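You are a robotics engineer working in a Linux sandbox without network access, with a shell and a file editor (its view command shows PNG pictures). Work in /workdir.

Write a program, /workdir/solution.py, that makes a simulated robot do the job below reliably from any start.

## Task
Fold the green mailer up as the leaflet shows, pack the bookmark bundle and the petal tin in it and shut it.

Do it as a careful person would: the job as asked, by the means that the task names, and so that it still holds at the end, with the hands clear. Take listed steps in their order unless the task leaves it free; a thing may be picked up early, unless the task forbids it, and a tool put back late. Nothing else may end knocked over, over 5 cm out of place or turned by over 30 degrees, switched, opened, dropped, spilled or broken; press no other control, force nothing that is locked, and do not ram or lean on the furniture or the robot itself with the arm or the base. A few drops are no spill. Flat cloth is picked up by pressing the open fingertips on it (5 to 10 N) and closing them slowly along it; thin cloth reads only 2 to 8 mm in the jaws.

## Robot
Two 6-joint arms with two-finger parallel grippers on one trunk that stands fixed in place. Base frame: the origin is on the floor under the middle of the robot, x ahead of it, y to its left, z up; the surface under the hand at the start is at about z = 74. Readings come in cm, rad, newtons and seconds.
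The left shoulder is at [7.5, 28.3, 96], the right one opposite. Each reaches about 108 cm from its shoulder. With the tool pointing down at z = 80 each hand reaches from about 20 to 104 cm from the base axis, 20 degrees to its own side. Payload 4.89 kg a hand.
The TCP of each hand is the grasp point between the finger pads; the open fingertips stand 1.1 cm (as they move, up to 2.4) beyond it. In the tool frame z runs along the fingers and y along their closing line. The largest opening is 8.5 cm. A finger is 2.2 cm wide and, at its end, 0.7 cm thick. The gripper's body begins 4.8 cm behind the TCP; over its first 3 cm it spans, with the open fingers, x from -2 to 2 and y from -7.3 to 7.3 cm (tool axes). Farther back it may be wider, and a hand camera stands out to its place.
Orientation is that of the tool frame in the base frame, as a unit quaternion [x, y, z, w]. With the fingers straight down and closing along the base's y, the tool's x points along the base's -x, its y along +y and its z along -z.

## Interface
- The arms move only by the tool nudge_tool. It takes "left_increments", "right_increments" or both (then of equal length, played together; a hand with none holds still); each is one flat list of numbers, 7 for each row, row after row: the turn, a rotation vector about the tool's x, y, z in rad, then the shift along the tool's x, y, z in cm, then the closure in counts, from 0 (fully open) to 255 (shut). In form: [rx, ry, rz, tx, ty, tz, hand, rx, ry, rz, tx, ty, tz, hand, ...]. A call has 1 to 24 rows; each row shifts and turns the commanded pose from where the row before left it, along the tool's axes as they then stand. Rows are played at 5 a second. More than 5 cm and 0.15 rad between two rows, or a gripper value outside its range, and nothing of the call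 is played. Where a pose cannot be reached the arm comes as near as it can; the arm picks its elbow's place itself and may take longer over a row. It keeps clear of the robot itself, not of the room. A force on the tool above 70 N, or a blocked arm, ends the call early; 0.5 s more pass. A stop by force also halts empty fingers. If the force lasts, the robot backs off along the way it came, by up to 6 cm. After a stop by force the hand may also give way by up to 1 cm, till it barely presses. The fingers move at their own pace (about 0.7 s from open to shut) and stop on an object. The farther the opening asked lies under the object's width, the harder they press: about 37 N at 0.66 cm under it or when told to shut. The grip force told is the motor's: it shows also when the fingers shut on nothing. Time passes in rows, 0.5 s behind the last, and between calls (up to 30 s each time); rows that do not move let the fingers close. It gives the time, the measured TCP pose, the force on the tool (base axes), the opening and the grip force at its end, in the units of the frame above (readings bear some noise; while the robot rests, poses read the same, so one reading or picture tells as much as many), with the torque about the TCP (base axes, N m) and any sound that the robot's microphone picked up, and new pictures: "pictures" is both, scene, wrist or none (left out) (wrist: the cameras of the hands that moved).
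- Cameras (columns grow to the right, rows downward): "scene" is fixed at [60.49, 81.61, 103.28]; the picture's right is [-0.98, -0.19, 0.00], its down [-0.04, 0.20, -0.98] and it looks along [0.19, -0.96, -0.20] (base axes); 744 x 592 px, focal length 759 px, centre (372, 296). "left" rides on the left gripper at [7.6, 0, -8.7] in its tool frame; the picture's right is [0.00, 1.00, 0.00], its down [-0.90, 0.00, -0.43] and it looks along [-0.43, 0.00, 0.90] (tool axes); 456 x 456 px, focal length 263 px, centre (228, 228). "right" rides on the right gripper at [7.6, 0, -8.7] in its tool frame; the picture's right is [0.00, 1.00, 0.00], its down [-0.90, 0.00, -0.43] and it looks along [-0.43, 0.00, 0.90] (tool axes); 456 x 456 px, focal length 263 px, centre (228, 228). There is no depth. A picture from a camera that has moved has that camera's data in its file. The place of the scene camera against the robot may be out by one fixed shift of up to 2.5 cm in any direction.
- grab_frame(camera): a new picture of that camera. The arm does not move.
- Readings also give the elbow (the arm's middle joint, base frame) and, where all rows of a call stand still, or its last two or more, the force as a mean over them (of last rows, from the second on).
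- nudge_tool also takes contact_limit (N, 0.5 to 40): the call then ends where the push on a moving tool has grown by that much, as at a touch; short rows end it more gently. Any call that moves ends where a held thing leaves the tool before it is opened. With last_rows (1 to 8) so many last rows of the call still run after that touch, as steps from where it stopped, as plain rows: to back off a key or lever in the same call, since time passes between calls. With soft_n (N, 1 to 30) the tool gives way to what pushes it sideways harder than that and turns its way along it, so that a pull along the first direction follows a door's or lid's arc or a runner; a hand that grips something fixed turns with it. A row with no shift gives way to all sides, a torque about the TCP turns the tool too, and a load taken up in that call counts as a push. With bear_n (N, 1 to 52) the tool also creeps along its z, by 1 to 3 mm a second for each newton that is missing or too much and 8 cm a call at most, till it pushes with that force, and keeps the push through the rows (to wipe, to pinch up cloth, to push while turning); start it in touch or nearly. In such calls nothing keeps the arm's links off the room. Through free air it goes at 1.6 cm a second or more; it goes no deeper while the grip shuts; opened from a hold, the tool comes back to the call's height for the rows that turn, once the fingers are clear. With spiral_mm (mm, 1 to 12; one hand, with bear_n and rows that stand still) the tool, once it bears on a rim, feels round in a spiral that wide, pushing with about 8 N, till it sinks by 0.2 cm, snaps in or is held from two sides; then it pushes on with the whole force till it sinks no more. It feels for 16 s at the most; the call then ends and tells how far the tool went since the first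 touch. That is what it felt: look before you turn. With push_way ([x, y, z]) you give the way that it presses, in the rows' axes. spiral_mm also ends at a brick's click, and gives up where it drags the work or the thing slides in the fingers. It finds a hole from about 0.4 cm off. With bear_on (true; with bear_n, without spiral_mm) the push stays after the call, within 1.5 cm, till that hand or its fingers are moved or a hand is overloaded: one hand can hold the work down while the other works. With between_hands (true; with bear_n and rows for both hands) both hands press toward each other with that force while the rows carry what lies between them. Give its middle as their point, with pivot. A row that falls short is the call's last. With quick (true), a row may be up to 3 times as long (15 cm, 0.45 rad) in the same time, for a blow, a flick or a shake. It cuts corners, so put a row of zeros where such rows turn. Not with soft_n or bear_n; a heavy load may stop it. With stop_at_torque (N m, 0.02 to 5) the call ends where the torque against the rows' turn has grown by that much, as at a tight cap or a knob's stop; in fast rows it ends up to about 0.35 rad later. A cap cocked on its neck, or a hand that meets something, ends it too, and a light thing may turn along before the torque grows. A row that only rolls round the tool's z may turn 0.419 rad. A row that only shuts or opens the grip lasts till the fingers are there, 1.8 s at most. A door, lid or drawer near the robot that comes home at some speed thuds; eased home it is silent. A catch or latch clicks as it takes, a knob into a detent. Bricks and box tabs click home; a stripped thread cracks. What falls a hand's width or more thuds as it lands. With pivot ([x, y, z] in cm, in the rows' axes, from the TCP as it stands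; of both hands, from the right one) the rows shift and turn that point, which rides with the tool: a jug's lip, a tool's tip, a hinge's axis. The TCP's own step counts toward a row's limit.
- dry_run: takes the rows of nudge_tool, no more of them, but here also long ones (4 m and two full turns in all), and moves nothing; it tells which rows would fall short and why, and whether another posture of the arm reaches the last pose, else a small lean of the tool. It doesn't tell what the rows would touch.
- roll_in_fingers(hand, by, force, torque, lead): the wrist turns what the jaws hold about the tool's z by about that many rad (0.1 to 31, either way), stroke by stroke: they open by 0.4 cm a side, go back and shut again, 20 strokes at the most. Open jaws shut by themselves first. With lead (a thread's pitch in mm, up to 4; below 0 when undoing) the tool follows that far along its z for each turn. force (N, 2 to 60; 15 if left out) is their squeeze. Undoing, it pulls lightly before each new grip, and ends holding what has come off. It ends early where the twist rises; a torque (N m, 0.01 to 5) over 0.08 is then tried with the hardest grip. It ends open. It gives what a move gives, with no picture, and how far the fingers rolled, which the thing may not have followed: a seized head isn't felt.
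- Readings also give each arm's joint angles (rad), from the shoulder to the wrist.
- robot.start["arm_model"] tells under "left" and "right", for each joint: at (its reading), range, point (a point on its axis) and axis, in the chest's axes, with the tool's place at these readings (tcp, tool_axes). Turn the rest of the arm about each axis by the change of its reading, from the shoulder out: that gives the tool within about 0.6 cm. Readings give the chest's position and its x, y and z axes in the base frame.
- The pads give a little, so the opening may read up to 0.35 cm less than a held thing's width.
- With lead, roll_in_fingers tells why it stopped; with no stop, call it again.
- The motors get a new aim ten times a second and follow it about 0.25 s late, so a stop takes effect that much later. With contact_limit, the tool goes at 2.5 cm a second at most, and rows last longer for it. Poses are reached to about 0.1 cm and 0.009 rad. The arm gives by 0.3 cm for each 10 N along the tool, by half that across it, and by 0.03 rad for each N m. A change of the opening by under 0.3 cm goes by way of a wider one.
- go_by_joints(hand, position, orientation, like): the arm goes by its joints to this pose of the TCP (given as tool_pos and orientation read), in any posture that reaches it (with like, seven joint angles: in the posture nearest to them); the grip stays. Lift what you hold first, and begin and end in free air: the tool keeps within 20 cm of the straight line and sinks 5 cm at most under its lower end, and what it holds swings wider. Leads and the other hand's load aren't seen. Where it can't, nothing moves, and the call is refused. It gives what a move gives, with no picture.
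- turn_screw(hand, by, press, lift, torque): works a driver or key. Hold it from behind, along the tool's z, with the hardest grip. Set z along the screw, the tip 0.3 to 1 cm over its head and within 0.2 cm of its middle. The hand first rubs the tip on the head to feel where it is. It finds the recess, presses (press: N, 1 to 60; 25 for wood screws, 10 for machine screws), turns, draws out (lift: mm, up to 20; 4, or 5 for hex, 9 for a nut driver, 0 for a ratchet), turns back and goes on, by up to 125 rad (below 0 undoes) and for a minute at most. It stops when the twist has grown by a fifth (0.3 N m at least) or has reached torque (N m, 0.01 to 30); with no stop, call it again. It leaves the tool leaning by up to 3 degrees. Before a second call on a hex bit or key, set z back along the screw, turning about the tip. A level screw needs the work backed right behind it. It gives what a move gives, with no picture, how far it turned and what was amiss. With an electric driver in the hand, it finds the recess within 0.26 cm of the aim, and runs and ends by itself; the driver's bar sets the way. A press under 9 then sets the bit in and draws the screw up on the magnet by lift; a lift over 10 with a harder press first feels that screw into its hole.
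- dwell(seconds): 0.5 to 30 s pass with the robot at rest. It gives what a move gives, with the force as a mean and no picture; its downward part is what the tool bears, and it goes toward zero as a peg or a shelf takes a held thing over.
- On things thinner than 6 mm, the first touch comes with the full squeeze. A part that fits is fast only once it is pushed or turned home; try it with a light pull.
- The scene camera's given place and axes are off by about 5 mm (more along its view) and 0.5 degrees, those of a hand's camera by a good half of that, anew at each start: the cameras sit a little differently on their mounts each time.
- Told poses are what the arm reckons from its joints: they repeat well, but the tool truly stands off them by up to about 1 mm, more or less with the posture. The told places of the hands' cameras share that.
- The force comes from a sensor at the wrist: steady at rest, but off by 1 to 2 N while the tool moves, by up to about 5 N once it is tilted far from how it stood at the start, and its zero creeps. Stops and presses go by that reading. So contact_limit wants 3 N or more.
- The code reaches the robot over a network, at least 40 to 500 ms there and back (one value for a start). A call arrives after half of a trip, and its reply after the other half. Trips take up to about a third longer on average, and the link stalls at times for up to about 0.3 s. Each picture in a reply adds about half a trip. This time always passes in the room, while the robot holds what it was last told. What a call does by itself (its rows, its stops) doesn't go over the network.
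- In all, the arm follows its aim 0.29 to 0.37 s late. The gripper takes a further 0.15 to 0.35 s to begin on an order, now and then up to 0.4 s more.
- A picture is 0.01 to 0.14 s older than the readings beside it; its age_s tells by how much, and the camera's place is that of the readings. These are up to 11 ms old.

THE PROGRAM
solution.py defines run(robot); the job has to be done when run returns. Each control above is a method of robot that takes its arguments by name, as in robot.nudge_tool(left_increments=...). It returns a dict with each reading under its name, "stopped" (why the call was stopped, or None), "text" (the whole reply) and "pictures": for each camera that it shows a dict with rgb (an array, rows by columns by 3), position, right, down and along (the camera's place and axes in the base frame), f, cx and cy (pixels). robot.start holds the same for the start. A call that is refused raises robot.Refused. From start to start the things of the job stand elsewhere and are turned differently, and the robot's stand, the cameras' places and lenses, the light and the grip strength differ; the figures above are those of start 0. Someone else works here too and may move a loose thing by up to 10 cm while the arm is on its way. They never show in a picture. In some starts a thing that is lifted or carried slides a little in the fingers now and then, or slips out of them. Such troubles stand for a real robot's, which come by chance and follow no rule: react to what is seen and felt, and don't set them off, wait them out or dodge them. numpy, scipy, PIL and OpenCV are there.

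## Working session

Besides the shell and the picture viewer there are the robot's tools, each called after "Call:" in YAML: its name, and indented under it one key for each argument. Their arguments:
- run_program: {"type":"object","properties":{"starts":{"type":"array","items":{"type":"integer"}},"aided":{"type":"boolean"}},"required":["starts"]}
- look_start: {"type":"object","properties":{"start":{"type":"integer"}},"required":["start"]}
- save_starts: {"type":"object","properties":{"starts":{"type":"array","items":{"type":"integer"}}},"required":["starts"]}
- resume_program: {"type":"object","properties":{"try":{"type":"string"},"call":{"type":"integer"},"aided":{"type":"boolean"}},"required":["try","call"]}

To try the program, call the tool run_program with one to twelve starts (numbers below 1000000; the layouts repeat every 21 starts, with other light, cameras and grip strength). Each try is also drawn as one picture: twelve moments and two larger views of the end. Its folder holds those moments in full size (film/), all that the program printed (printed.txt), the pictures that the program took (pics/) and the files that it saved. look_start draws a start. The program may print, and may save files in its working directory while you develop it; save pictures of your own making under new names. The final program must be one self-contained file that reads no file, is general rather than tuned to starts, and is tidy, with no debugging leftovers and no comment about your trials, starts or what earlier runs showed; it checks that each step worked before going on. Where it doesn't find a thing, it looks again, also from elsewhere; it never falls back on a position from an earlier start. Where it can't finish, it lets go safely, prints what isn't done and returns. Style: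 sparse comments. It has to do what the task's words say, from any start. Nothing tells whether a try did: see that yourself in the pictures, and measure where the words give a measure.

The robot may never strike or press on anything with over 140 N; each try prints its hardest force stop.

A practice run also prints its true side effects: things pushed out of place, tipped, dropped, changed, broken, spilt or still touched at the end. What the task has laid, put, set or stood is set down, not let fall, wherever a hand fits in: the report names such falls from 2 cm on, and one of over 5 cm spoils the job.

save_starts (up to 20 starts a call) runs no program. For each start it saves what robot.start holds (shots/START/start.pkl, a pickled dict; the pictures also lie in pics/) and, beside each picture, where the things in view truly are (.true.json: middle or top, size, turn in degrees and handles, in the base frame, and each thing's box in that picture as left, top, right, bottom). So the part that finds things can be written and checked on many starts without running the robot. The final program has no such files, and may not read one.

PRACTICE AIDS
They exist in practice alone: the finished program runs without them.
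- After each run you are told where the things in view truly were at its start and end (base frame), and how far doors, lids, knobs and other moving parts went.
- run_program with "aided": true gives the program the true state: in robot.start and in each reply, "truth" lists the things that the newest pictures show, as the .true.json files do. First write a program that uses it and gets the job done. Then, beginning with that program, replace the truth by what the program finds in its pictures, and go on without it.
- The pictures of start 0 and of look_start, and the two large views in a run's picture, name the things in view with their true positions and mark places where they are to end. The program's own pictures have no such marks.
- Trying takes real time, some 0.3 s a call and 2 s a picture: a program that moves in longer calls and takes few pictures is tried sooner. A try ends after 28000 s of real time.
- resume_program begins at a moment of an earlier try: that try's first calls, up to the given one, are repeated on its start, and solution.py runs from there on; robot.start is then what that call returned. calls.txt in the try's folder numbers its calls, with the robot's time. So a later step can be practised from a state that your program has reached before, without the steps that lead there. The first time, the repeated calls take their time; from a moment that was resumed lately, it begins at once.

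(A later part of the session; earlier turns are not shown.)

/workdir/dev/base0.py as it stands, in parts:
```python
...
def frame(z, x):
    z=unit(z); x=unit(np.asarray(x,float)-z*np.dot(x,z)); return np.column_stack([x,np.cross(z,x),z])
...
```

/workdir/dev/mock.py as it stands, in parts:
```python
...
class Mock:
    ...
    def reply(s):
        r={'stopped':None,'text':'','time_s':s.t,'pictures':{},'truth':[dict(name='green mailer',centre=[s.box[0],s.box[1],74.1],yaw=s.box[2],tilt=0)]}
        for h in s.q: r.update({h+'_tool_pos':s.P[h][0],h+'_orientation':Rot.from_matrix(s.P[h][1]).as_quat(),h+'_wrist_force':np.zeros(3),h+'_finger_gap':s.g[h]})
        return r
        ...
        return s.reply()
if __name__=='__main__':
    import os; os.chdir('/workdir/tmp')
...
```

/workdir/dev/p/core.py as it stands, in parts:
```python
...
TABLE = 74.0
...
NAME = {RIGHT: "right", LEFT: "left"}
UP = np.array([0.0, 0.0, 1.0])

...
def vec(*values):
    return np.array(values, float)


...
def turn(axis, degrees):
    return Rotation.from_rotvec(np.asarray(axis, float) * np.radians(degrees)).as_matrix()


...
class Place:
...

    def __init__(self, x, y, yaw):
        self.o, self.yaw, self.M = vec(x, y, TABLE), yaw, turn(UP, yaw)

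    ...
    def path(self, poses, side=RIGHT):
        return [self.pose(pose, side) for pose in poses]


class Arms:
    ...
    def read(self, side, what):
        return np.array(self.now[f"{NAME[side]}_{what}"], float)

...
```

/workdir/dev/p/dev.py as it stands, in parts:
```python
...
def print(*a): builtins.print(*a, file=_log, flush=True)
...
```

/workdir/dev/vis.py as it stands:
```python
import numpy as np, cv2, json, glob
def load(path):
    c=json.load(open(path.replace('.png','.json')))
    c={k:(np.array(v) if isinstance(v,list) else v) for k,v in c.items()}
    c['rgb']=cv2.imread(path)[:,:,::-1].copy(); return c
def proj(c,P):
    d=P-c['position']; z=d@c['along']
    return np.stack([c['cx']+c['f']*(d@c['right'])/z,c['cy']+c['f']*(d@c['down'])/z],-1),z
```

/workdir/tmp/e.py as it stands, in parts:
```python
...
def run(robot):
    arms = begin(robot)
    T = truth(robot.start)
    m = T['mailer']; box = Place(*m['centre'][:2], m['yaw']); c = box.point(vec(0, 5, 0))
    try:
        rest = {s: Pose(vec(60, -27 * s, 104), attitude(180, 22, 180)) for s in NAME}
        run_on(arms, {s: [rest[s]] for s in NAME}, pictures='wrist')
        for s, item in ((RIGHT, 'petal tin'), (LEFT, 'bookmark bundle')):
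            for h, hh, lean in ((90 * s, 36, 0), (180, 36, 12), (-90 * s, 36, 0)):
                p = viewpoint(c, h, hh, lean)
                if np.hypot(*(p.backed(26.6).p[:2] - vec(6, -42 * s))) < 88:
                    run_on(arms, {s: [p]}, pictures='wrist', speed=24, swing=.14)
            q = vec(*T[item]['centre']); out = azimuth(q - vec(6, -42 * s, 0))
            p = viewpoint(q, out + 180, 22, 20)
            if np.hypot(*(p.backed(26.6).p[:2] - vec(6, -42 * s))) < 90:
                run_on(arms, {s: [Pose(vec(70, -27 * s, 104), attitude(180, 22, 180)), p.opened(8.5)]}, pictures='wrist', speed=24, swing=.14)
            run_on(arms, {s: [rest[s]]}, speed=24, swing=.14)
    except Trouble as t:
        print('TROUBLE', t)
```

```bash
cd /workdir; ls runs | tail -8; cat runs/03[6-9]*/log.txt runs/04*/log.txt; ls runs/036*/pics
```

```text
036_start21
036_start23
036_start24
036_start28
036_start29
036_start31
036_start37
036_start38
runs/036_start21/pics:
000_left.json
000_left.png
000_right.json
000_right.png
000_scene.json
000_scene.png
001_left.json
001_left.png
001_right.json
001_right.png
002_right.json
002_right.png
003_right.json
003_right.png
005_right.json
005_right.png
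008_left.json
008_left.png
009_left.json
009_left.png
011_left.json
011_left.png
012_left.json
012_left.png

runs/036_start23/pics:
000_left.json
000_left.png
000_right.json
000_right.png
000_scene.json
000_scene.png
001_left.json
001_left.png
001_right.json
001_right.png
002_right.json
002_right.png
003_right.json
003_right.png
005_right.json
005_right.png
006_right.json
006_right.png
009_left.json
009_left.png
010_left.json
010_left.png

runs/036_start24/pics:
000_left.json
000_left.png
000_right.json
000_right.png
000_scene.json
000_scene.png
001_left.json
001_left.png
001_right.json
001_right.png
002_right.json
002_right.png
004_right.json
004_right.png
005_right.json
005_right.png
007_right.json
007_right.png
010_left.json
010_left.png
011_left.json
011_left.png

runs/036_start28/pics:
000_left.json
000_left.png
000_right.json
000_right.png
000_scene.json
000_scene.png
001_left.json
001_left.png
001_right.json
001_right.png
002_right.json
002_right.png
004_right.json
004_right.png
005_right.json
005_right.png
007_right.json
007_right.png

runs/036_start29/pics:
000_left.json
000_left.png
000_right.json
000_right.png
000_scene.json
000_scene.png
001_left.json
001_left.png
001_right.json
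001_right.png
002_right.json
002_right.png
003_right.json
003_right.png
005_right.json
005_right.png
006_right.json
006_right.png
009_left.json
009_left.png
010_left.json
010_left.png

runs/036_start31/pics:
000_left.json
000_left.png
000_right.json
000_right.png
000_scene.json
000_scene.png
001_left.json
001_left.png
001_right.json
001_right.png
002_right.json
002_right.png
003_right.json
003_right.png
005_right.json
005_right.png
008_left.json
008_left.png
010_left.json
010_left.png
011_left.json
011_left.png
013_left.json
013_left.png

runs/036_start37/pics:
000_left.json
000_left.png
000_right.json
000_right.png
000_scene.json
000_scene.png
001_left.json
001_left.png
001_right.json
001_right.png
002_right.json
002_right.png
004_right.json
004_right.png
005_right.json
005_right.png
007_right.json
007_right.png
010_left.json
010_left.png
011_left.json
011_left.png

runs/036_start38/pics:
000_left.json
000_left.png
000_right.json
000_right.png
000_scene.json
000_scene.png
001_left.json
001_left.png
001_right.json
001_right.png
002_right.json
002_right.png
004_right.json
004_right.png
005_right.json
005_right.png
007_right.json
007_right.png
010_left.json
010_left.png
011_left.json
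011_left.png
013_left.json
013_left.png
014_left.json
014_left.pngcat: 'runs/04*/log.txt': No such file or directory
```

```bash
cd /workdir; cat > dev/sheet.py <<'EOF'
import cv2,numpy as np,sys
def sheet(ims,cols,size,out='/workdir/tmp/a.png'):
    ims=[cv2.resize(m,(size,int(size*m.shape[0]/m.shape[1])),interpolation=cv2.INTER_AREA) for m in ims]
    h=max(m.shape[0] for m in ims); ims=[np.pad(m,((0,h-m.shape[0]),(0,0),(0,0))) for m in ims]
    ims+=[0*ims[0]]*(-len(ims)%cols)
    cv2.imwrite(out,np.vstack([np.hstack(ims[i:i+cols]) for i in range(0,len(ims),cols)]))
if __name__=='__main__':
    ims=[]
    for f in sys.argv[3:]:
        m=cv2.imread(f); cv2.putText(m,f.split('/')[-3][4:]+' '+f.split('/')[-1][:-4],(5,m.shape[0]-8),0,.7,(0,255,255),2); ims.append(m)
    sheet(ims,int(sys.argv[1]),int(sys.argv[2]))
EOF
python3 dev/sheet.py 5 300 $(ls runs/036_start21/pics/0{01,02,03,05,08,09,11,12}*.png) runs/036_start38/pics/001*.png runs/036_start28/pics/001*.png runs/036_start29/pics/001*.png runs/036_start37/pics/001*.png runs/036_start38/pics/{007,014}*.png runs/036_start29/pics/006*.png
```

```text
(no output)
```

View /workdir/tmp/a.png

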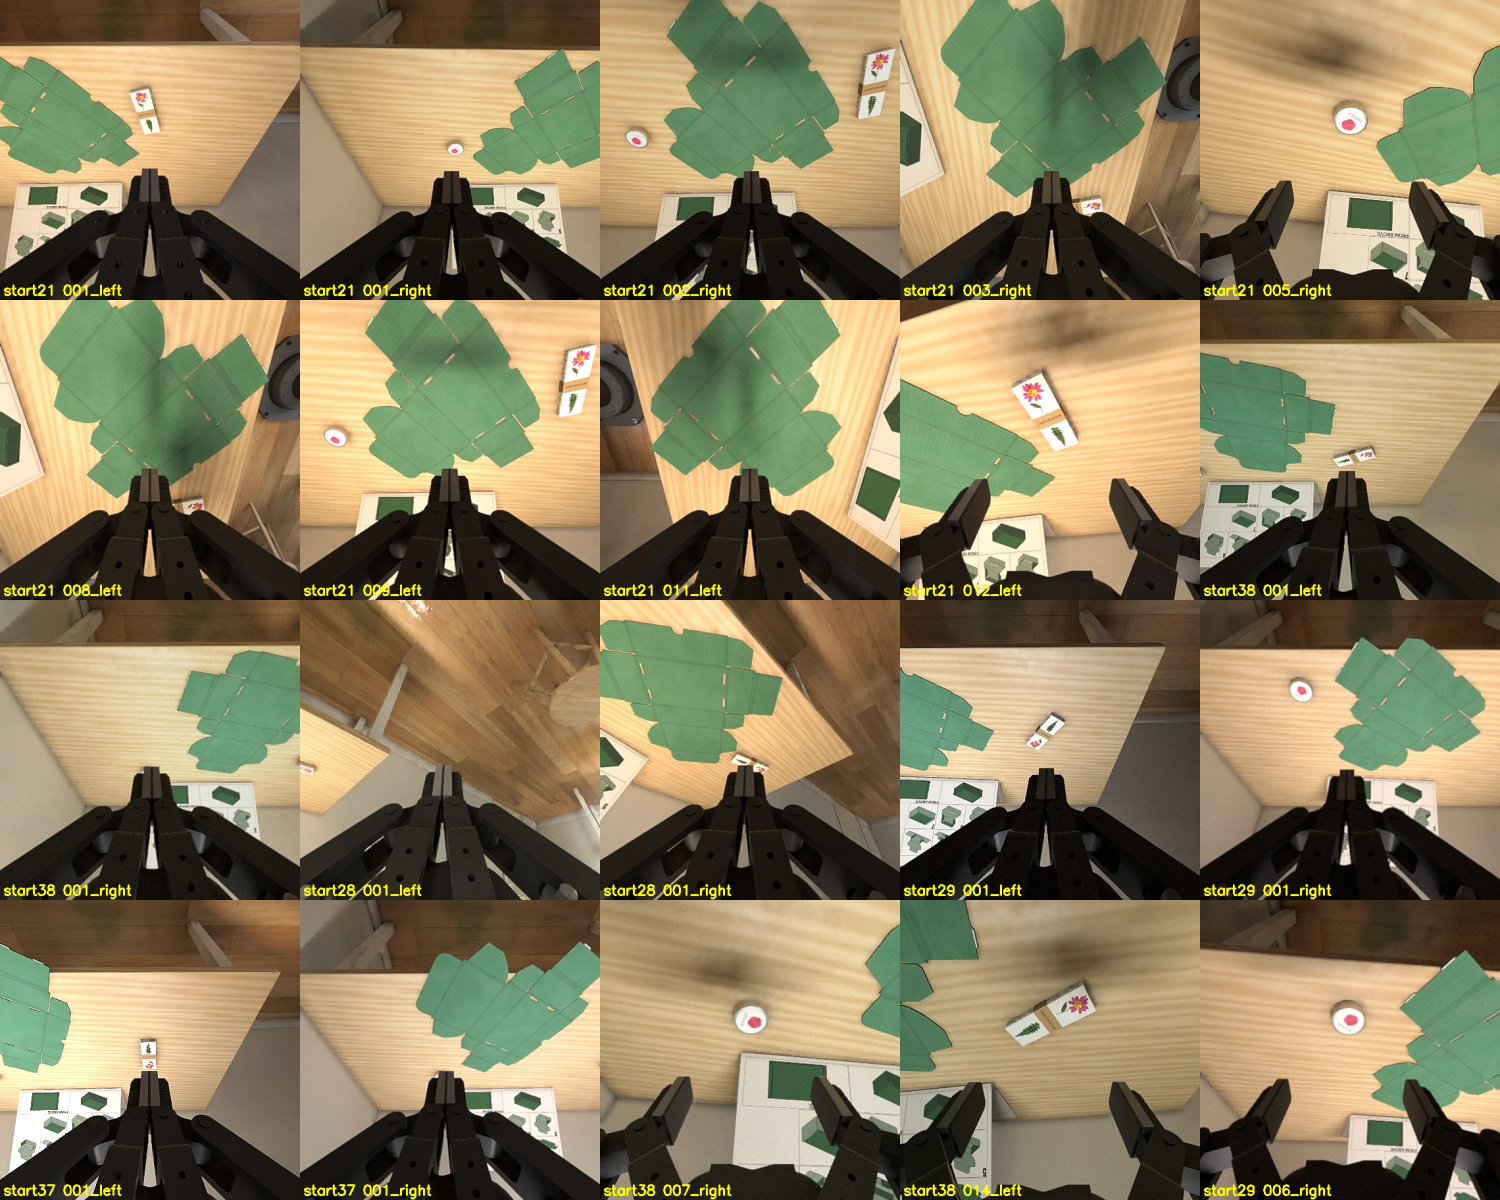

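```bash
cd /workdir; cat > dev/p/model.py <<'EOF'


def both_halves(half):
    return half + [(-x, y) for x, y in reversed(half)]


def cut_out():
    """Each panel of the blank: its parent, the way it sticks out, its outline from hinge to hinge."""
    panels = {
        "base": (None, None, both_halves([(9.32, -5.65), (9.32, 5.65)])),
        "front": ("base", -Y, both_halves([(9.02, -5.65), (9.02, -11.45)])),
        "back": ("base", Y, both_halves([(9.02, 5.65), (9.02, 11.45)])),
        "lid": ("back", Y, both_halves([(8.25, 11.45), (8.25, 22.37)])),
        "tuck": ("lid", Y, both_halves([(7.8, 22.37), (7.8, 25.3), (7.5, 26.4), (6.7, 27.2), (5.6, 27.5)])),
    }
    ear = [(9.02, 5.95), (14.0, 5.95), (14.25, 6.3), (14.25, 9.6), (11.8, 11.05), (9.02, 11.2)]
    one_side = {
        "front ear": ("front", [(x, -y) for x, y in ear]),
        "back ear": ("back", ear),
        "wing": ("lid", [(8.25, 11.7), (10, 12.5), (11.6, 14.2), (13.07, 16.35), (13.07, 20), (8.25, 21.6)]),
        "outer": ("base", [(9.32, -5.65), (15.13, -5.8), (15.13, 5.8), (9.32, 5.65)]),
        "top": ("outer", [(15.13, -5.8), (15.8, -5.55), (15.8, 5.55), (15.13, 5.8)]),
        "inner": ("top", [(15.8, -5.5), (21.35, -5.0), (21.35, 5.0), (15.8, 5.5)]),
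    }
    for side in NAME:
        for name, (parent, outline) in one_side.items():
            parent = (parent, side) if parent in one_side else parent
            panels[name, side] = (parent, side * X, [(side * x, y) for x, y in outline])
    return panels


class Panel:
    def __init__(self, parent, out, outline):
        self.parent, self.out = parent, out
        self.corners = np.array([(x, y, HALF) for x, y in outline])
        self.sides = np.roll(self.corners, -1, axis=0) - self.corners
        normals = np.cross(self.sides, UP) / np.linalg.norm(self.sides, axis=1, keepdims=True)
        self.normals = normals * np.sign((self.corners[0] - self.corners.mean(axis=0)) @ normals[0])

    def outside(self, points):
        """How far points of the flat blank lie outside this panel."""
        return (points @ self.normals.T - (self.corners * self.normals).sum(axis=1)).max(axis=-1)

    def rim(self, spacing=0.4):
        counts = (np.linalg.norm(self.sides, axis=1) / spacing).astype(int)
        points = [corner + side * (k + 0.5) / n for corner, side, n in zip(self.corners, self.sides, counts)
                  for k in range(n)]
        return np.array(points), np.repeat(self.normals, counts, axis=0)


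PANELS = {name: Panel(*spec) for name, spec in cut_out().items()}


def rim_of(name):
    """Points on a panel's rim, their outward normals, and for each the panel whose crease it lies on."""
    points, normals = PANELS[name].rim()
    crease = np.full(len(points), -1)
    for i, (other, panel) in enumerate(PANELS.items()):
        if other == PANELS[name].parent or panel.parent == name:
            crease[panel.outside(points + 0.02 * normals) < 0] = i if panel.parent == name else list(PANELS).index(name)
    return points, normals, crease


RIMS = {name: rim_of(name) for name in PANELS}


class Mailer(Place):
    """The mailer's place and the angles of its creases."""

    def __init__(self, x, y, yaw, z, folds=None):
        super().__init__(x, y, yaw, z)
        self.folds = {**dict.fromkeys(PANELS, 0.0), **(folds or {})}

    def changed(self, **steps):
        return self.stepped(steps)

    def stepped(self, steps):
        x, y, z = self.o + [steps.get(axis, 0) for axis in "xyz"]
        folds = {name: angle + steps.get(name, 0) for name, angle in self.folds.items()}
        return Mailer(x, y, self.yaw + steps.get("yaw", 0), z, folds)

    def folded(self, folds):
        return Mailer(*self.o[:2], self.yaw, self.o[2], {**self.folds, **folds})

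    def frames(self):
        """For each panel, the turn and shift that take the flat blank's points to the base frame."""
        frames = {"base": (self.M, self.o)}
        for name, panel in list(PANELS.items())[1:]:
            R, t = frames[panel.parent]
            fold = turn(np.cross(panel.out, UP), self.folds[name])
            frames[name] = R @ fold, t + R @ (panel.corners[0] - fold @ panel.corners[0])
        return frames


def hidden(frames, eye, points, beyond=False):
    """Whether some panel lies between the eye and each point, or anywhere along that ray."""
    blocked = np.zeros(len(points), bool)
    for name, (R, t) in frames.items():
        start, rays = (eye - t) @ R, (points - eye) @ R
        depth = (HALF - start[2]) / (rays[:, 2] + 1e-9)
        near = beyond or depth < 1 - 0.1 / np.linalg.norm(rays, axis=1)
        blocked |= near & (depth > 0) & (PANELS[name].outside(start + depth[:, None] * rays) < 0.1)
    return blocked


class View:
    """A picture, and the camera's correction: a turn in rad and a shift in cm along its own axes."""

    def __init__(self, picture, mount):
        self.rgb = np.asarray(picture["rgb"], np.float32)
        self.told = np.array([picture[key] for key in ("right", "down", "along")], float)
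        self.position, self.f = np.array(picture["position"], float), picture["f"]
        self.centre, self.mount = vec(picture["cx"], picture["cy"]) - 0.5, mount
        red, green, _ = cv2.split(cv2.GaussianBlur(self.rgb, (0, 0), 0.6))
        self.excess, self.green = green - red, (green - red) / (green + red + 20)

    @property
    def eye(self):
        return self.position + self.mount[3:] @ self.told

    @property
    def axes(self):
        return Rotation.from_rotvec(self.mount[:3]).as_matrix() @ self.told

    def pixels(self, points):
        local = (points - self.eye) @ self.axes.T
        return self.centre + self.f * local[..., :2] / np.maximum(local[..., 2:], 1e-3)

    def on_level(self, pixels, z):
        rays = np.concatenate([(pixels - self.centre) / self.f, np.ones_like(pixels[..., :1])], axis=-1) @ self.axes
        return self.eye + rays * (z - self.eye[2]) / np.minimum(rays[..., 2:], -1e-3)

    def holds(self, pixels, margin=2):
        return ((pixels > margin) & (pixels < vec(*self.green.shape[::-1]) - 1 - margin)).all(axis=-1)

    @staticmethod
    def sample(image, pixels):
        pixels = np.clip(pixels, -9, 9999).astype(np.float32)
        return cv2.remap(image, pixels[..., 0], pixels[..., 1], cv2.INTER_LINEAR, borderMode=cv2.BORDER_REPLICATE)


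class Outline:
    """The points where the green of a mailer should end in a view."""

    def __init__(self, mailer, view):
        frames, eye, angles = mailer.frames(), view.eye, np.array(list(mailer.folds.values()))
        self.view, self.points, outward, cut_shows = view, {}, [], []
        for name, (R, t) in frames.items():
            points, normals, crease = RIMS[name]
            sight = (eye - t) @ R - points
            distance = np.linalg.norm(sight, axis=1)
            face = np.sign(sight[0, 2])
            mitre = np.where(crease < 0, 0, -face * HALF * np.tan(np.radians(np.minimum(angles[crease], 100)) / 2))
            flat = points + face * HALF * UP + mitre[:, None] * normals
            keep = (np.abs(sight[:, 2]) > 0.15 * distance) & ((crease < 0) | (face < 0) & (angles[crease] > 30))
            keep &= ~hidden(frames, eye, (flat - 0.15 * normals) @ R.T + t)
            width = 2 * HALF * (sight * normals).sum(axis=1) / distance ** 2 * view.f
            keep &= (crease < 0) & (width > 1.3) | ~hidden(frames, eye, (flat + 0.5 * normals) @ R.T + t, True)
            keep &= view.holds(view.pixels(flat @ R.T + t))
            self.points[name] = flat[keep]
            outward.append(normals[keep] @ R.T)
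            cut_shows.append(np.cross(normals[keep], UP) @ R.T)
        self.panel = np.repeat(np.arange(len(PANELS)), [len(points) for points in self.points.values()])
        points = self.placed(frames)
        self.at = view.pixels(points)
        along = view.pixels(points + 0.05 * np.vstack(cut_shows)) - self.at
        across = along[:, ::-1] * vec(1, -1) / np.linalg.norm(along, axis=1, keepdims=True)
        away = view.pixels(points + 0.05 * np.vstack(outward)) - self.at
        self.across = across * np.sign((across * away).sum(axis=1, keepdims=True))
        self.scale = view.f / np.linalg.norm(points - eye, axis=1)

    def placed(self, frames):
        return np.vstack([points @ frames[name][0].T + frames[name][1] for name, points in self.points.items()])

    def shift(self, frames):
        return ((self.view.pixels(self.placed(frames)) - self.at) * self.across).sum(axis=1)

    def edges(self, window):
        """How many pixels farther out the green does end, NaN where it doesn't within window cm."""
        if not len(self.at):
            return np.zeros(0)
        limit = np.maximum(window * self.scale, 1.5)[:, None]
        steps = np.arange(-np.ceil(limit.max()) - 2, np.ceil(limit.max()) + 2.1, 0.5)
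        pixels = self.at[:, None] + steps[:, None] * self.across[:, None]
        excess, green = self.view.sample(self.view.excess, pixels), self.view.sample(self.view.green, pixels)
        fall, steps = excess[:, 2:-6] - excess[:, 6:-2], steps[4:-4]
        ends = (green[:, :-8] > GREEN) & (green[:, 5:-3].clip(max=green[:, 8:]) < GREEN) & (np.abs(steps) <= limit)
        ends &= (fall > 8) & (fall >= np.roll(fall, 1, axis=1)) & (fall >= np.roll(fall, -1, axis=1))
        best = (ends * np.minimum(fall, 40) / (1 + (steps / limit) ** 2)).argmax(axis=1).clip(1, len(steps) - 2)
        before, peak, after = (fall[np.arange(len(best)), best + k] for k in (-1, 0, 1))
        between = np.clip(0.25 * (after - before) / np.maximum(2 * peak - before - after, 1e-3), -0.25, 0.25)
        return np.where(ends.any(axis=1), steps[best] + between, np.nan)


def fit(mailer, views, spread, mounts=(), windows=(1.2, 0.8, 0.5, 0.3, 0.2, 0.15)):
    """Adjusts the values named in spread, each known about that well, and the given camera mounts."""
    mount_spread = [0.006] * 3 + [0.3] * 3
    sigma = np.array([*spread.values()] + mount_spread * len(mounts))
    moved = np.concatenate([np.zeros(len(spread)), *mounts])
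    for window in windows:
        outlines, frames = [Outline(mailer, view) for view in views], mailer.frames()
        found = np.concatenate([outline.edges(window) for outline in outlines])
        scale = np.concatenate([outline.scale for outline in outlines])
        slopes = []
        for name in spread:
            nudged = mailer.stepped({name: 1e-3}).frames()
            slopes.append(np.concatenate([outline.shift(nudged) for outline in outlines]) / 1e-3)
        for mount in mounts:
            for k in range(6):
                mount[k] += 1e-5
                slopes.append(np.concatenate([outline.shift(frames) for outline in outlines]) / 1e-5)
                mount[k] -= 1e-5
        seen = ~np.isnan(found)
        J, found, step = np.array(slopes).T[seen], found[seen], np.zeros(len(sigma))
        noise = np.maximum(0.4 * window * scale[seen], 0.5)
        for _ in range(5):
            weight = 1 / (noise ** 2 + (found - J @ step) ** 2) ** 2 * noise ** 2 / 4
            step = np.linalg.solve(J.T * weight @ J + np.diag(sigma ** -2.0), J.T * weight @ found - moved / sigma ** 2)
        moved += step
        mailer = mailer.stepped(dict(zip(spread, step)))
        for mount, change in zip(mounts, step[len(spread):].reshape(-1, 6)):
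            mount += change
    return mailer


def agreement(mailer, views, names=PANELS):
    """How many outline points of these panels the views confirm, and how many they should show."""
    chosen = [i for i, name in enumerate(PANELS) if name in names]
    outlines = [Outline(mailer, view) for view in views]
    met = np.concatenate([~np.isnan(outline.edges(0.2))[np.isin(outline.panel, chosen)] for outline in outlines])
    return met.sum(), len(met)
EOF
python3 - <<'EOF'
p='/workdir/dev/p/core.py'; s=open(p).read()
s=s.replace("UP = np.array([0.0, 0.0, 1.0])","X, Y, UP = np.eye(3)\nHALF = 0.15\nGREEN = 0.1")
s=s.replace("def __init__(self, x, y, yaw):\n        self.o, self.yaw, self.M = vec(x, y, TABLE)","def __init__(self, x, y, yaw, z=TABLE):\n        self.o, self.yaw, self.M = vec(x, y, z)")
open(p,'w').write(s)
EOF
cat > dev/lab.py <<'EOF'
import sys,glob,json,time,re; sys.path.insert(0,'/workdir/dev')
from vis import load
from sheet import sheet
import os
for part in ['core','model']+[p for p in ('find','push') if os.path.exists(f'/workdir/dev/p/{p}.py')]: exec(compile(open(f'/workdir/dev/p/{part}.py').read(),part,'exec'))
np.set_printoptions(precision=2,suppress=True,linewidth=200)
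def true(start):
    t=json.load(open(f'/workdir/shots/{start%21}/pics/000_scene.true.json')); t=t if isinstance(t,list) else t.get('things',t)
    return {x['name']:x for x in t}
def views_of(files,mounts):
    out=[]
    for f in files:
        v=View(load(f),mounts[f.split('_')[-1][:-4]]); v.file=f; out.append(v)
    return out
def newmounts(): return {k:np.zeros(6) for k in('left','right','scene')}
def draw(m,v,k=2,w=.2):
    im=cv2.resize(v.rgb.astype(np.uint8)[:,:,::-1],None,fx=k,fy=k,interpolation=cv2.INTER_CUBIC); o=Outline(m,v); e=o.edges(w)
    for p,d in zip(o.at,e): cv2.circle(im,tuple(((p+.5)*k*16-8).astype(int)),20,(0,0,255) if np.isnan(d) else (255,255,0),-1,cv2.LINE_AA,4)
    return im
EOF
cat > tmp/t1.py <<'EOF'
exec(open('/workdir/dev/lab.py').read())
RES={}
for d in sorted(glob.glob('runs/036*')):
    s=int(d.split('start')[1]); T=true(s)['green mailer']; M=newmounts()
    V=views_of([f for f in sorted(glob.glob(d+'/pics/*.png')) if 'scene' not in f],M)
    m=Mailer(T['centre'][0]+.5,T['centre'][1]-.4,T['yaw']+2,74); t=time.time()
    sp=dict(x=2,y=2,yaw=5)
    m=fit(m,V,sp); e0=np.r_[m.o[:2]-T['centre'][:2],m.yaw-T['yaw']]
    m=fit(m,V,sp,[M['left'],M['right']],(.6,.4,.3,.2,.15,.15))
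    r=np.concatenate([Outline(m,v).edges(.2) for v in V])
    print(s,len(V),e0,np.r_[m.o[:2]-T['centre'][:2],m.yaw-T['yaw']],agreement(m,V),'rms %.2f mean %.2f'%(np.nanstd(r),np.nanmean(r)),*[np.r_[np.degrees(M[k][:3]),M[k][3:]] for k in('left','right')],'%.1fs'%(time.time()-t))
    for v in V:
        o=Outline(m,v); e=o.edges(.3)/o.scale
        P=np.vstack(list(o.points.values()))
        for p,x,i in zip(P,e,o.panel):
            if not np.isnan(x) and v.eye[2]<112: RES.setdefault((str(list(PANELS)[i]).split(',')[0].strip("('"),round(abs(p[0]),1),round(p[1],1)),[]).append(x)
    if s==21: sheet([draw(m,v) for v in V[3:9]],3,560)
last=None
for k in sorted(RES):
    if len(RES[k])>15 and abs(np.median(RES[k]))>.06: print(k if k[0]!=last else k[1:],'%.2f'%np.median(RES[k]),end='; '); last=k[0]
EOF
python3 tmp/t1.py
```

```text
21 11 [ 0.08  0.04 -0.26] [ 0.06  0.03 -0.49] (np.int64(2756), 3381) rms 0.57 mean -0.02 [-0.15 -0.09 -0.2  -0.12  0.16 -0.09] [-0.08 -0.08  0.41 -0.03 -0.23 -0.38] 4.1s
23 10 [-0.3   0.13 -0.02] [ 0.02 -0.04 -0.14] (np.int64(2295), 2765) rms 0.60 mean -0.02 [ 0.09  0.05 -0.07 -0.16  0.23  0.27] [ 0.24  0.31 -0.3   0.08  0.03 -0.08] 4.2s
24 10 [0.09 0.03 0.18] [-0.01  0.07  0.31] (np.int64(2578), 2938) rms 0.55 mean 0.08 [-0.12  0.29  0.22  0.17  0.11 -0.43] [ 0.16  0.    0.21  0.   -0.26  0.03] 2.8s
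28 8 [-0.21 -0.26  0.27] [-0.05  0.01  0.13] (np.int64(1604), 2204) rms 0.52 mean 0.05 [ 0.4  -0.06 -0.15  0.37 -0.06 -0.29] [ 0.1   0.   -0.04  0.27  0.21 -0.24] 2.2s
29 10 [ 0.02 -0.07  0.9 ] [-0.19 -0.09  0.5 ] (np.int64(2620), 3044) rms 0.54 mean -0.03 [-0.19  0.03 -0.08  0.1   0.03 -0.68] [-0.21 -0.06  0.18  0.09 -0.08 -1.07] 3.0s
31 11 [ 0.11 -0.11 -0.24] [ 0.01  0.02 -0.28] (np.int64(2868), 3178) rms 0.54 mean -0.01 [-0.14  0.22  0.3  -0.31 -0.16 -0.19] [ 0.11 -0.3   0.35  0.07 -0.11 -0.32] 3.8s
37 10 [0.33 0.14 0.45] [0.11 0.14 0.16] (np.int64(2295), 2610) rms 0.56 mean 0.07 [-0.04 -0.2  -0.18  0.19 -0.07  0.3 ] [ 0.    0.5  -0.05  0.45 -0.22 -0.3 ] 3.5s
38 12 [-0.03  0.05  0.39] [-0.03  0.05  0.48] (np.int64(2754), 3326) rms 0.55 mean 0.03 [ 0.2  -0.03  0.01  0.14 -0.14  0.37] [-0.22  0.32  0.17  0.08  0.26 -0.17] 4.4s
('back ear', np.float64(12.0), np.float64(10.9)) -0.08; (np.float64(14.1), np.float64(6.1)) -0.21; (np.float64(14.2), np.float64(6.5)) -0.07; (np.float64(14.2), np.float64(9.4)) -0.06; ('front ear', np.float64(9.3), np.float64(-11.2)) 0.07; (np.float64(14.1), np.float64(-6.1)) -0.22; (np.float64(14.2), np.float64(-6.5)) -0.07; ('inner', np.float64(16.0), np.float64(-5.5)) -0.15; (np.float64(16.0), np.float64(5.5)) -0.19; (np.float64(16.4), np.float64(-5.4)) -0.14; (np.float64(16.4), np.float64(5.4)) -0.17; (np.float64(16.9), np.float64(-5.4)) -0.12; (np.float64(16.9), np.float64(5.4)) -0.15; (np.float64(17.3), np.float64(-5.4)) -0.09; (np.float64(17.3), np.float64(5.4)) -0.13; (np.float64(17.7), np.float64(-5.3)) -0.07; (np.float64(17.7), np.float64(5.3)) -0.12; (np.float64(18.1), np.float64(5.3)) -0.08; (np.float64(18.6), np.float64(5.2)) -0.07; (np.float64(21.1), np.float64(-5.0)) 0.08; (np.float64(21.4), np.float64(-4.0)) 0.15; (np.float64(21.4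), np.float64(-3.6)) 0.18; (np.float64(21.4), np.float64(-3.2)) 0.17; (np.float64(21.4), np.float64(-2.8)) 0.17; (np.float64(21.4), np.float64(-2.4)) 0.18; (np.float64(21.4), np.float64(-2.0)) 0.14; (np.float64(21.4), np.float64(2.0)) 0.16; (np.float64(21.4), np.float64(2.4)) 0.18; (np.float64(21.4), np.float64(2.8)) 0.17; (np.float64(21.4), np.float64(3.2)) 0.17; (np.float64(21.4), np.float64(3.6)) 0.18; (np.float64(21.4), np.float64(4.0)) 0.12; ('outer', np.float64(14.9), np.float64(5.8)) -0.06; ('top', np.float64(15.5), np.float64(-5.7)) -0.24; (np.float64(15.5), np.float64(5.7)) -0.25; ('tuck', np.float64(7.7), np.float64(25.6)) -0.07; (np.float64(7.8), np.float64(22.6)) -0.06; (np.float64(7.8), np.float64(23.0)) -0.09; (np.float64(7.8), np.float64(23.4)) -0.10; (np.float64(7.8), np.float64(23.8)) -0.10; (np.float64(7.8), np.float64(24.3)) -0.09; (np.float64(7.8), np.float64(24.7)) -0.10; (np.float64(7.8), np.float64(25.1)) -0.10; ('wing', np.float64(8.5), np.float64(21.5)) 0.12; (np.float64(8.9), np.float64(12.0)) 0.09; (np.float64(8.9), np.float64(21.4)) 0.09; (np.float64(9.3), np.float64(12.2)) 0.14; (np.float64(9.3), np.float64(21.3)) 0.08; (np.float64(9.7), np.float64(21.1)) 0.07; (np.float64(9.8), np.float64(12.4)) 0.11; (np.float64(10.1), np.float64(21.0)) 0.07; (np.float64(10.2), np.float64(12.7)) 0.11; (np.float64(10.5), np.float64(13.0)) 0.16; (np.float64(10.5), np.float64(20.9)) 0.07; (np.float64(10.8), np.float64(13.4)) 0.17; (np.float64(11.1), np.float64(13.7)) 0.16; (np.float64(11.4), np.float64(14.0)) 0.12; (np.float64(11.7), np.float64(14.4)) 0.10; (np.float64(12.0), np.float64(14.7)) 0.10; (np.float64(12.2), np.float64(15.1)) 0.10; (np.float64(12.5), np.float64(15.5)) 0.07; 
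```

View /workdir/tmp/a.png

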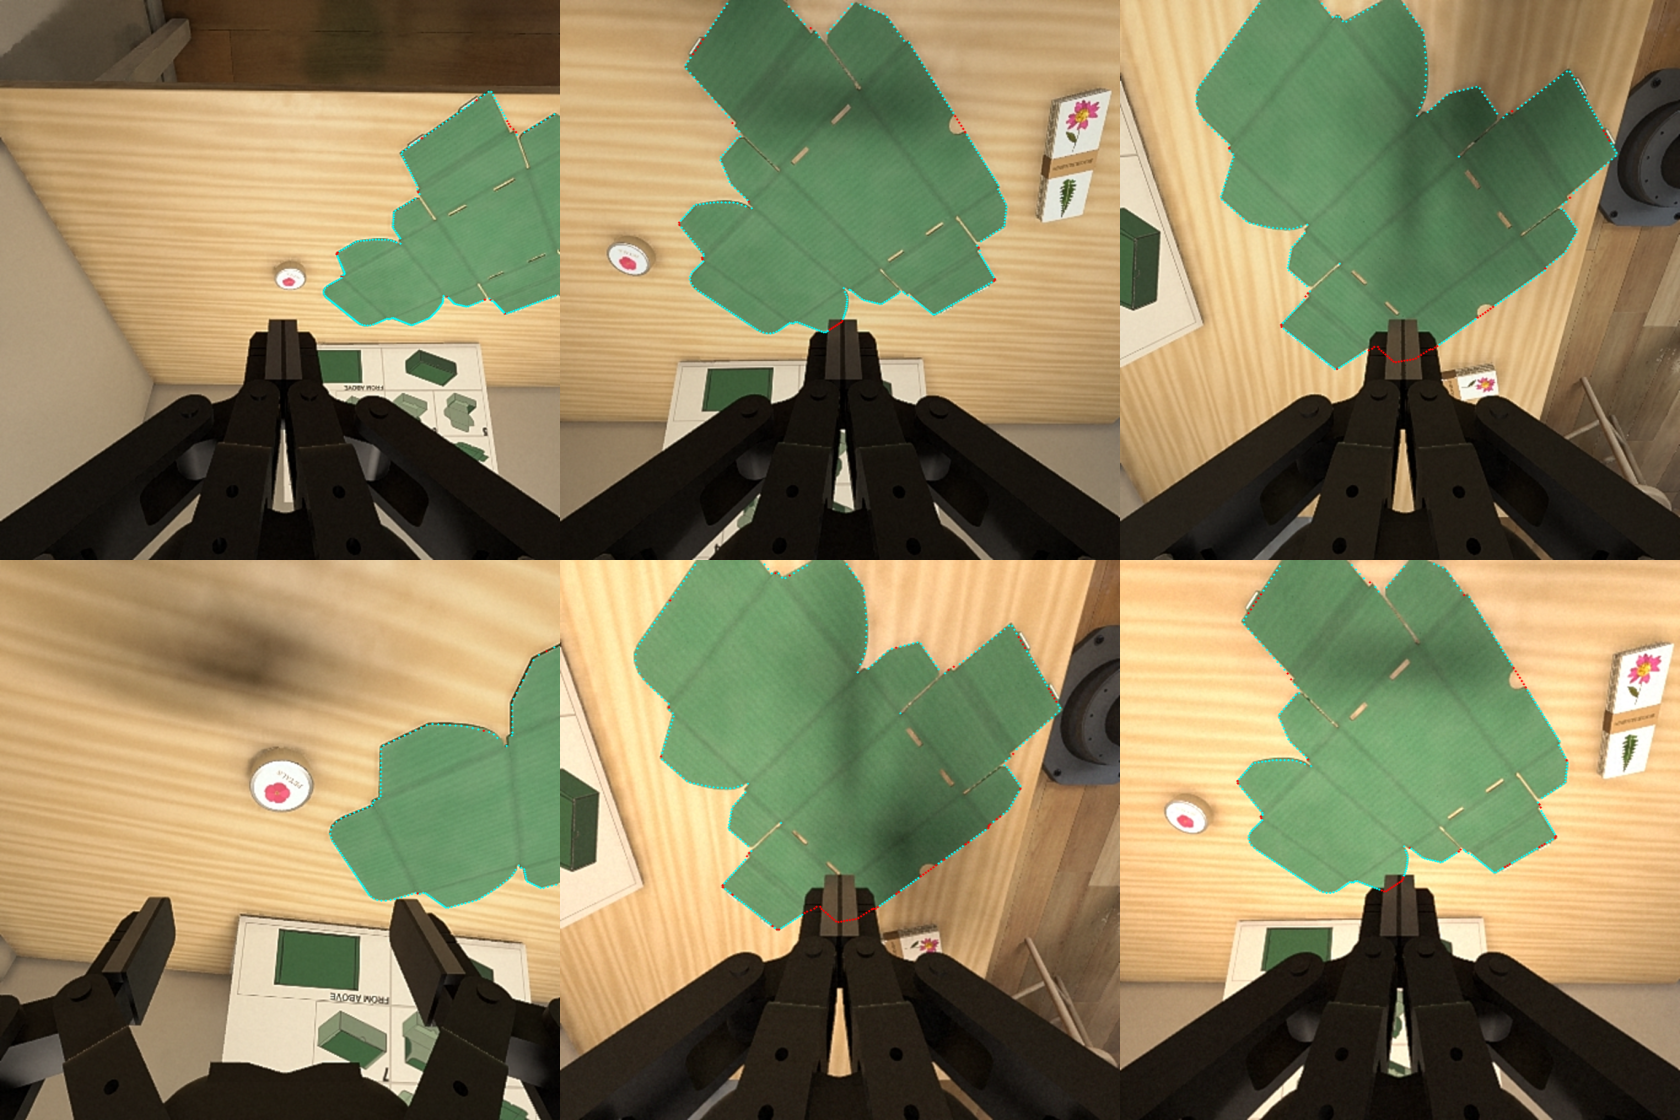

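```bash
cd /workdir; python3 - <<'EOF'
p='/workdir/dev/p/model.py'; s=open(p).read()
s=s.replace("[(7.8, 22.37), (7.8, 25.3), (7.5, 26.4), (6.7, 27.2), (5.6, 27.5)]","[(7.7, 22.37), (7.7, 25.3), (7.45, 26.4), (6.7, 27.2), (5.6, 27.5)]")
s=s.replace("ear = [(9.02, 5.95), (14.0, 5.95), (14.25, 6.3), (14.25, 9.6), (11.8, 11.05), (9.02, 11.2)]","ear = [(9.02, 5.95), (13.75, 5.95), (14.2, 6.5), (14.2, 9.6), (11.75, 11.03), (9.02, 11.24)]")
s=s.replace("[(8.25, 11.7), (10, 12.5), (11.6, 14.2), (13.07, 16.35), (13.07, 20), (8.25, 21.6)]","[(8.25, 11.6), (10.05, 12.4), (11.7, 14.1), (13.07, 16.3), (13.07, 20), (8.25, 21.72)]")
s=s.replace("[(15.13, -5.8), (15.8, -5.55), (15.8, 5.55), (15.13, 5.8)]","[(15.13, -5.45), (15.8, -5.4), (15.8, 5.4), (15.13, 5.45)]")
s=s.replace("(15.13, -5.8), (15.13, 5.8), (9.32, 5.65)]","(15.13, -5.77), (15.13, 5.77), (9.32, 5.65)]")
s=s.replace("[(15.8, -5.5), (21.35, -5.0), (21.35, 5.0), (15.8, 5.5)]","[(15.8, -5.32), (21.38, -5.05), (21.38, 5.05), (15.8, 5.32)]")
open(p,'w').write(s)
EOF
cat > tmp/t1.py <<'EOF'
exec(open('/workdir/dev/lab.py').read())
print({str(true(s)[k]['size']) for s in range(21) for k in ('green mailer','bookmark bundle','petal tin')})
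for d in sorted(glob.glob('runs/036*')):
    s=int(d.split('start')[1]); T=true(s)['green mailer']; M=newmounts()
    V=views_of([f for f in sorted(glob.glob(d+'/pics/*.png')) if 'scene' not in f and '/000' not in f],M)
    m=Mailer(T['centre'][0]+.5,T['centre'][1]-.4,T['yaw']+2,74); t=time.time()
    sp=dict(x=2,y=2,yaw=5,z=2)
    m=fit(m,V,sp,[M['left'],M['right']])
    r=np.concatenate([Outline(m,v).edges(.2) for v in V])
    print(s,len(V),V[0].f,V[1].f,np.r_[m.o-T['centre']+[0,0,.1],m.yaw-T['yaw']],'rms %.2f mean %.2f'%(np.nanstd(r),np.nanmean(r)),*[np.r_[np.degrees(M[k][:3]),M[k][3:]] for k in('left','right')])
    if s in(29,21):
        R=[];E=[]
        for v in V:
            o=Outline(m,v); e=o.edges(.3); d_=o.at-v.centre; rr=np.linalg.norm(d_,axis=1); c=(d_*o.across).sum(1)/rr
            k=(abs(c)>.7)&~np.isnan(e); R+=list(rr[k]); E+=list(e[k]/c[k])
        R=np.array(R);E=np.array(E); print('   radial',[round(float(np.median(E[(R>a)&(R<a+40)])),2) for a in range(0,280,40)])
EOF
python3 tmp/t1.py
```

```text
{'[5.2, 5.2, 1.9]', '[13.0, 4.5, 1.7]', '[18.6, 11.3, 0.3]'}
21 9 263.1 263.1 [ 0.04  0.01  0.05 -0.37] rms 0.42 mean -0.01 [-0.23 -0.12 -0.1  -0.11  0.22 -0.1 ] [-0.25 -0.2   0.43 -0.12 -0.07 -0.42]
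   radial [-0.32, -0.2, -0.07, -0.07, -0.04, 0.27, 0.86]
23 8 263.1 263.1 [ 0.05 -0.03 -0.2  -0.21] rms 0.42 mean -0.00 [ 0.08  0.06 -0.13 -0.17  0.13  0.45] [ 0.23  0.31 -0.3   0.07 -0.07  0.1 ]
24 8 263.1 263.1 [ 0.01  0.07 -0.16  0.38] rms 0.39 mean 0.11 [-0.12  0.34  0.25  0.21  0.02 -0.32] [ 0.1  -0.05  0.28 -0.02 -0.29  0.19]
28 6 263.1 263.1 [-0.01  0.02 -0.14  0.04] rms 0.34 mean 0.03 [0. 0. 0. 0. 0. 0.] [ 0.23  0.11 -0.09  0.33  0.03 -0.04]
29 8 263.1 263.1 [-0.17 -0.06 -0.3   0.51] rms 0.41 mean 0.04 [-0.28  0.05 -0.09  0.14 -0.07 -0.43] [-0.19 -0.04  0.24  0.15 -0.26 -0.82]
   radial [-0.2, -0.06, -0.07, 0.02, -0.22, 0.21, 1.09]
31 9 263.1 263.1 [ 0.03 -0.   -0.15 -0.28] rms 0.37 mean 0.05 [-0.17  0.27  0.29 -0.28 -0.2  -0.06] [ 0.13 -0.22  0.43  0.13 -0.2  -0.19]
37 8 263.1 263.1 [ 0.11  0.15 -0.15  0.15] rms 0.38 mean 0.10 [-0.13 -0.11 -0.12  0.29 -0.11  0.46] [-0.06  0.45 -0.07  0.39 -0.25 -0.17]
38 10 263.1 263.1 [-0.02  0.05  0.01  0.47] rms 0.42 mean 0.06 [ 0.25  0.04  0.05  0.19 -0.18  0.42] [-0.04  0.26  0.17  0.01  0.12 -0.18]
```

```bash
cd /workdir; python3 - <<'EOF'
p='/workdir/dev/p/model.py'; s=open(p).read()
s=s.replace('''"""A picture, and the camera's correction: a turn in rad and a shift in cm along its own axes."""''','''"""A picture, and the camera's correction: turn and shift along its own axes, zoom, lens distortion."""''')
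s=s.replace("self.mount[3:] @ self.told","self.mount[3:6] @ self.told")
s=s.replace('''        return self.centre + self.f * local[..., :2] / np.maximum(local[..., 2:], 1e-3)
''','''        flat = local[..., :2] / np.maximum(local[..., 2:], 1e-3)
        return self.centre + self.f * flat * self.stretch(flat)

    def stretch(self, flat):
        return 1 + self.mount[6] + self.mount[7] * np.minimum((flat ** 2).sum(axis=-1, keepdims=True), 2)
''')
s=s.replace('''        rays = np.concatenate([(pixels - self.centre) / self.f, np.ones_like(pixels[..., :1])], axis=-1) @ self.axes
''','''        flat = (pixels - self.centre) / self.f
        rays = np.concatenate([flat, self.stretch(flat)], axis=-1) @ self.axes
''')
s=s.replace("mount_spread = [0.006] * 3 + [0.3] * 3","mount_spread = [0.005] * 3 + [0.25] * 3 + [0.005, 0.02]").replace("for k in range(6):","for k in range(len(mount)):").replace("reshape(-1, 6)","reshape(-1, len(mount_spread))")
open(p,'w').write(s)
EOF
sed -i 's/np.zeros(6)/np.zeros(8)/' dev/lab.py; sed -i 's/M\[k\]\[3:\]\]/M[k][3:6],100*M[k][6:]]/' tmp/t1.py; python3 tmp/t1.py
```

```text
{'[5.2, 5.2, 1.9]', '[18.6, 11.3, 0.3]', '[13.0, 4.5, 1.7]'}
21 9 263.1 263.1 [ 0.04  0.01  0.02 -0.37] rms 0.41 mean -0.03 [-0.26 -0.08 -0.05 -0.06  0.22 -0.08 -0.28  0.83] [-0.29 -0.22  0.42 -0.14 -0.06 -0.38 -0.31  0.59]
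   radial [-0.28, -0.06, 0.03, 0.06, 0.02, -0.05, 0.15]
23 8 263.1 263.1 [ 0.06 -0.03 -0.25 -0.24] rms 0.42 mean -0.01 [-0.01  0.12 -0.06 -0.1   0.16  0.31  0.11  0.92] [ 0.11  0.25 -0.35  0.02 -0.02  0.02 -0.11  1.09]
24 8 263.1 263.1 [ 0.01  0.07 -0.18  0.38] rms 0.40 mean 0.11 [-0.13  0.3   0.24  0.18  0.   -0.21 -0.31  0.12] [ 0.   -0.1   0.26 -0.05 -0.24  0.13  0.    0.56]
28 6 263.1 263.1 [-0.01  0.01 -0.11  0.12] rms 0.35 mean 0.03 [0. 0. 0. 0. 0. 0. 0. 0.] [ 0.21  0.06 -0.03  0.31  0.06  0.01 -0.15 -0.2 ]
29 8 263.1 263.1 [-0.17 -0.06 -0.34  0.52] rms 0.41 mean 0.04 [-0.25 -0.07 -0.11  0.04 -0.12 -0.29 -0.08 -0.68] [-0.26 -0.03  0.23  0.15 -0.25 -0.6  -0.64  0.27]
   radial [-0.12, -0.05, -0.03, 0.1, -0.18, 0.06, 0.36]
31 9 263.1 263.1 [ 0.03 -0.   -0.15 -0.29] rms 0.37 mean 0.05 [-0.17  0.26  0.28 -0.28 -0.2  -0.05 -0.03 -0.02] [ 0.11 -0.22  0.41  0.14 -0.18 -0.16 -0.14  0.2 ]
37 8 263.1 263.1 [ 0.11  0.15 -0.2   0.17] rms 0.37 mean 0.09 [-0.1  -0.1  -0.1   0.31 -0.18  0.52 -0.23  0.51] [-0.17  0.39 -0.06  0.35 -0.21 -0.16 -0.11  0.5 ]
38 10 263.1 263.1 [-0.02  0.05 -0.01  0.47] rms 0.42 mean 0.04 [ 0.23  0.08  0.06  0.22 -0.18  0.2   0.44  0.63] [-0.02  0.27  0.17  0.02  0.1  -0.18  0.14 -0.19]
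```

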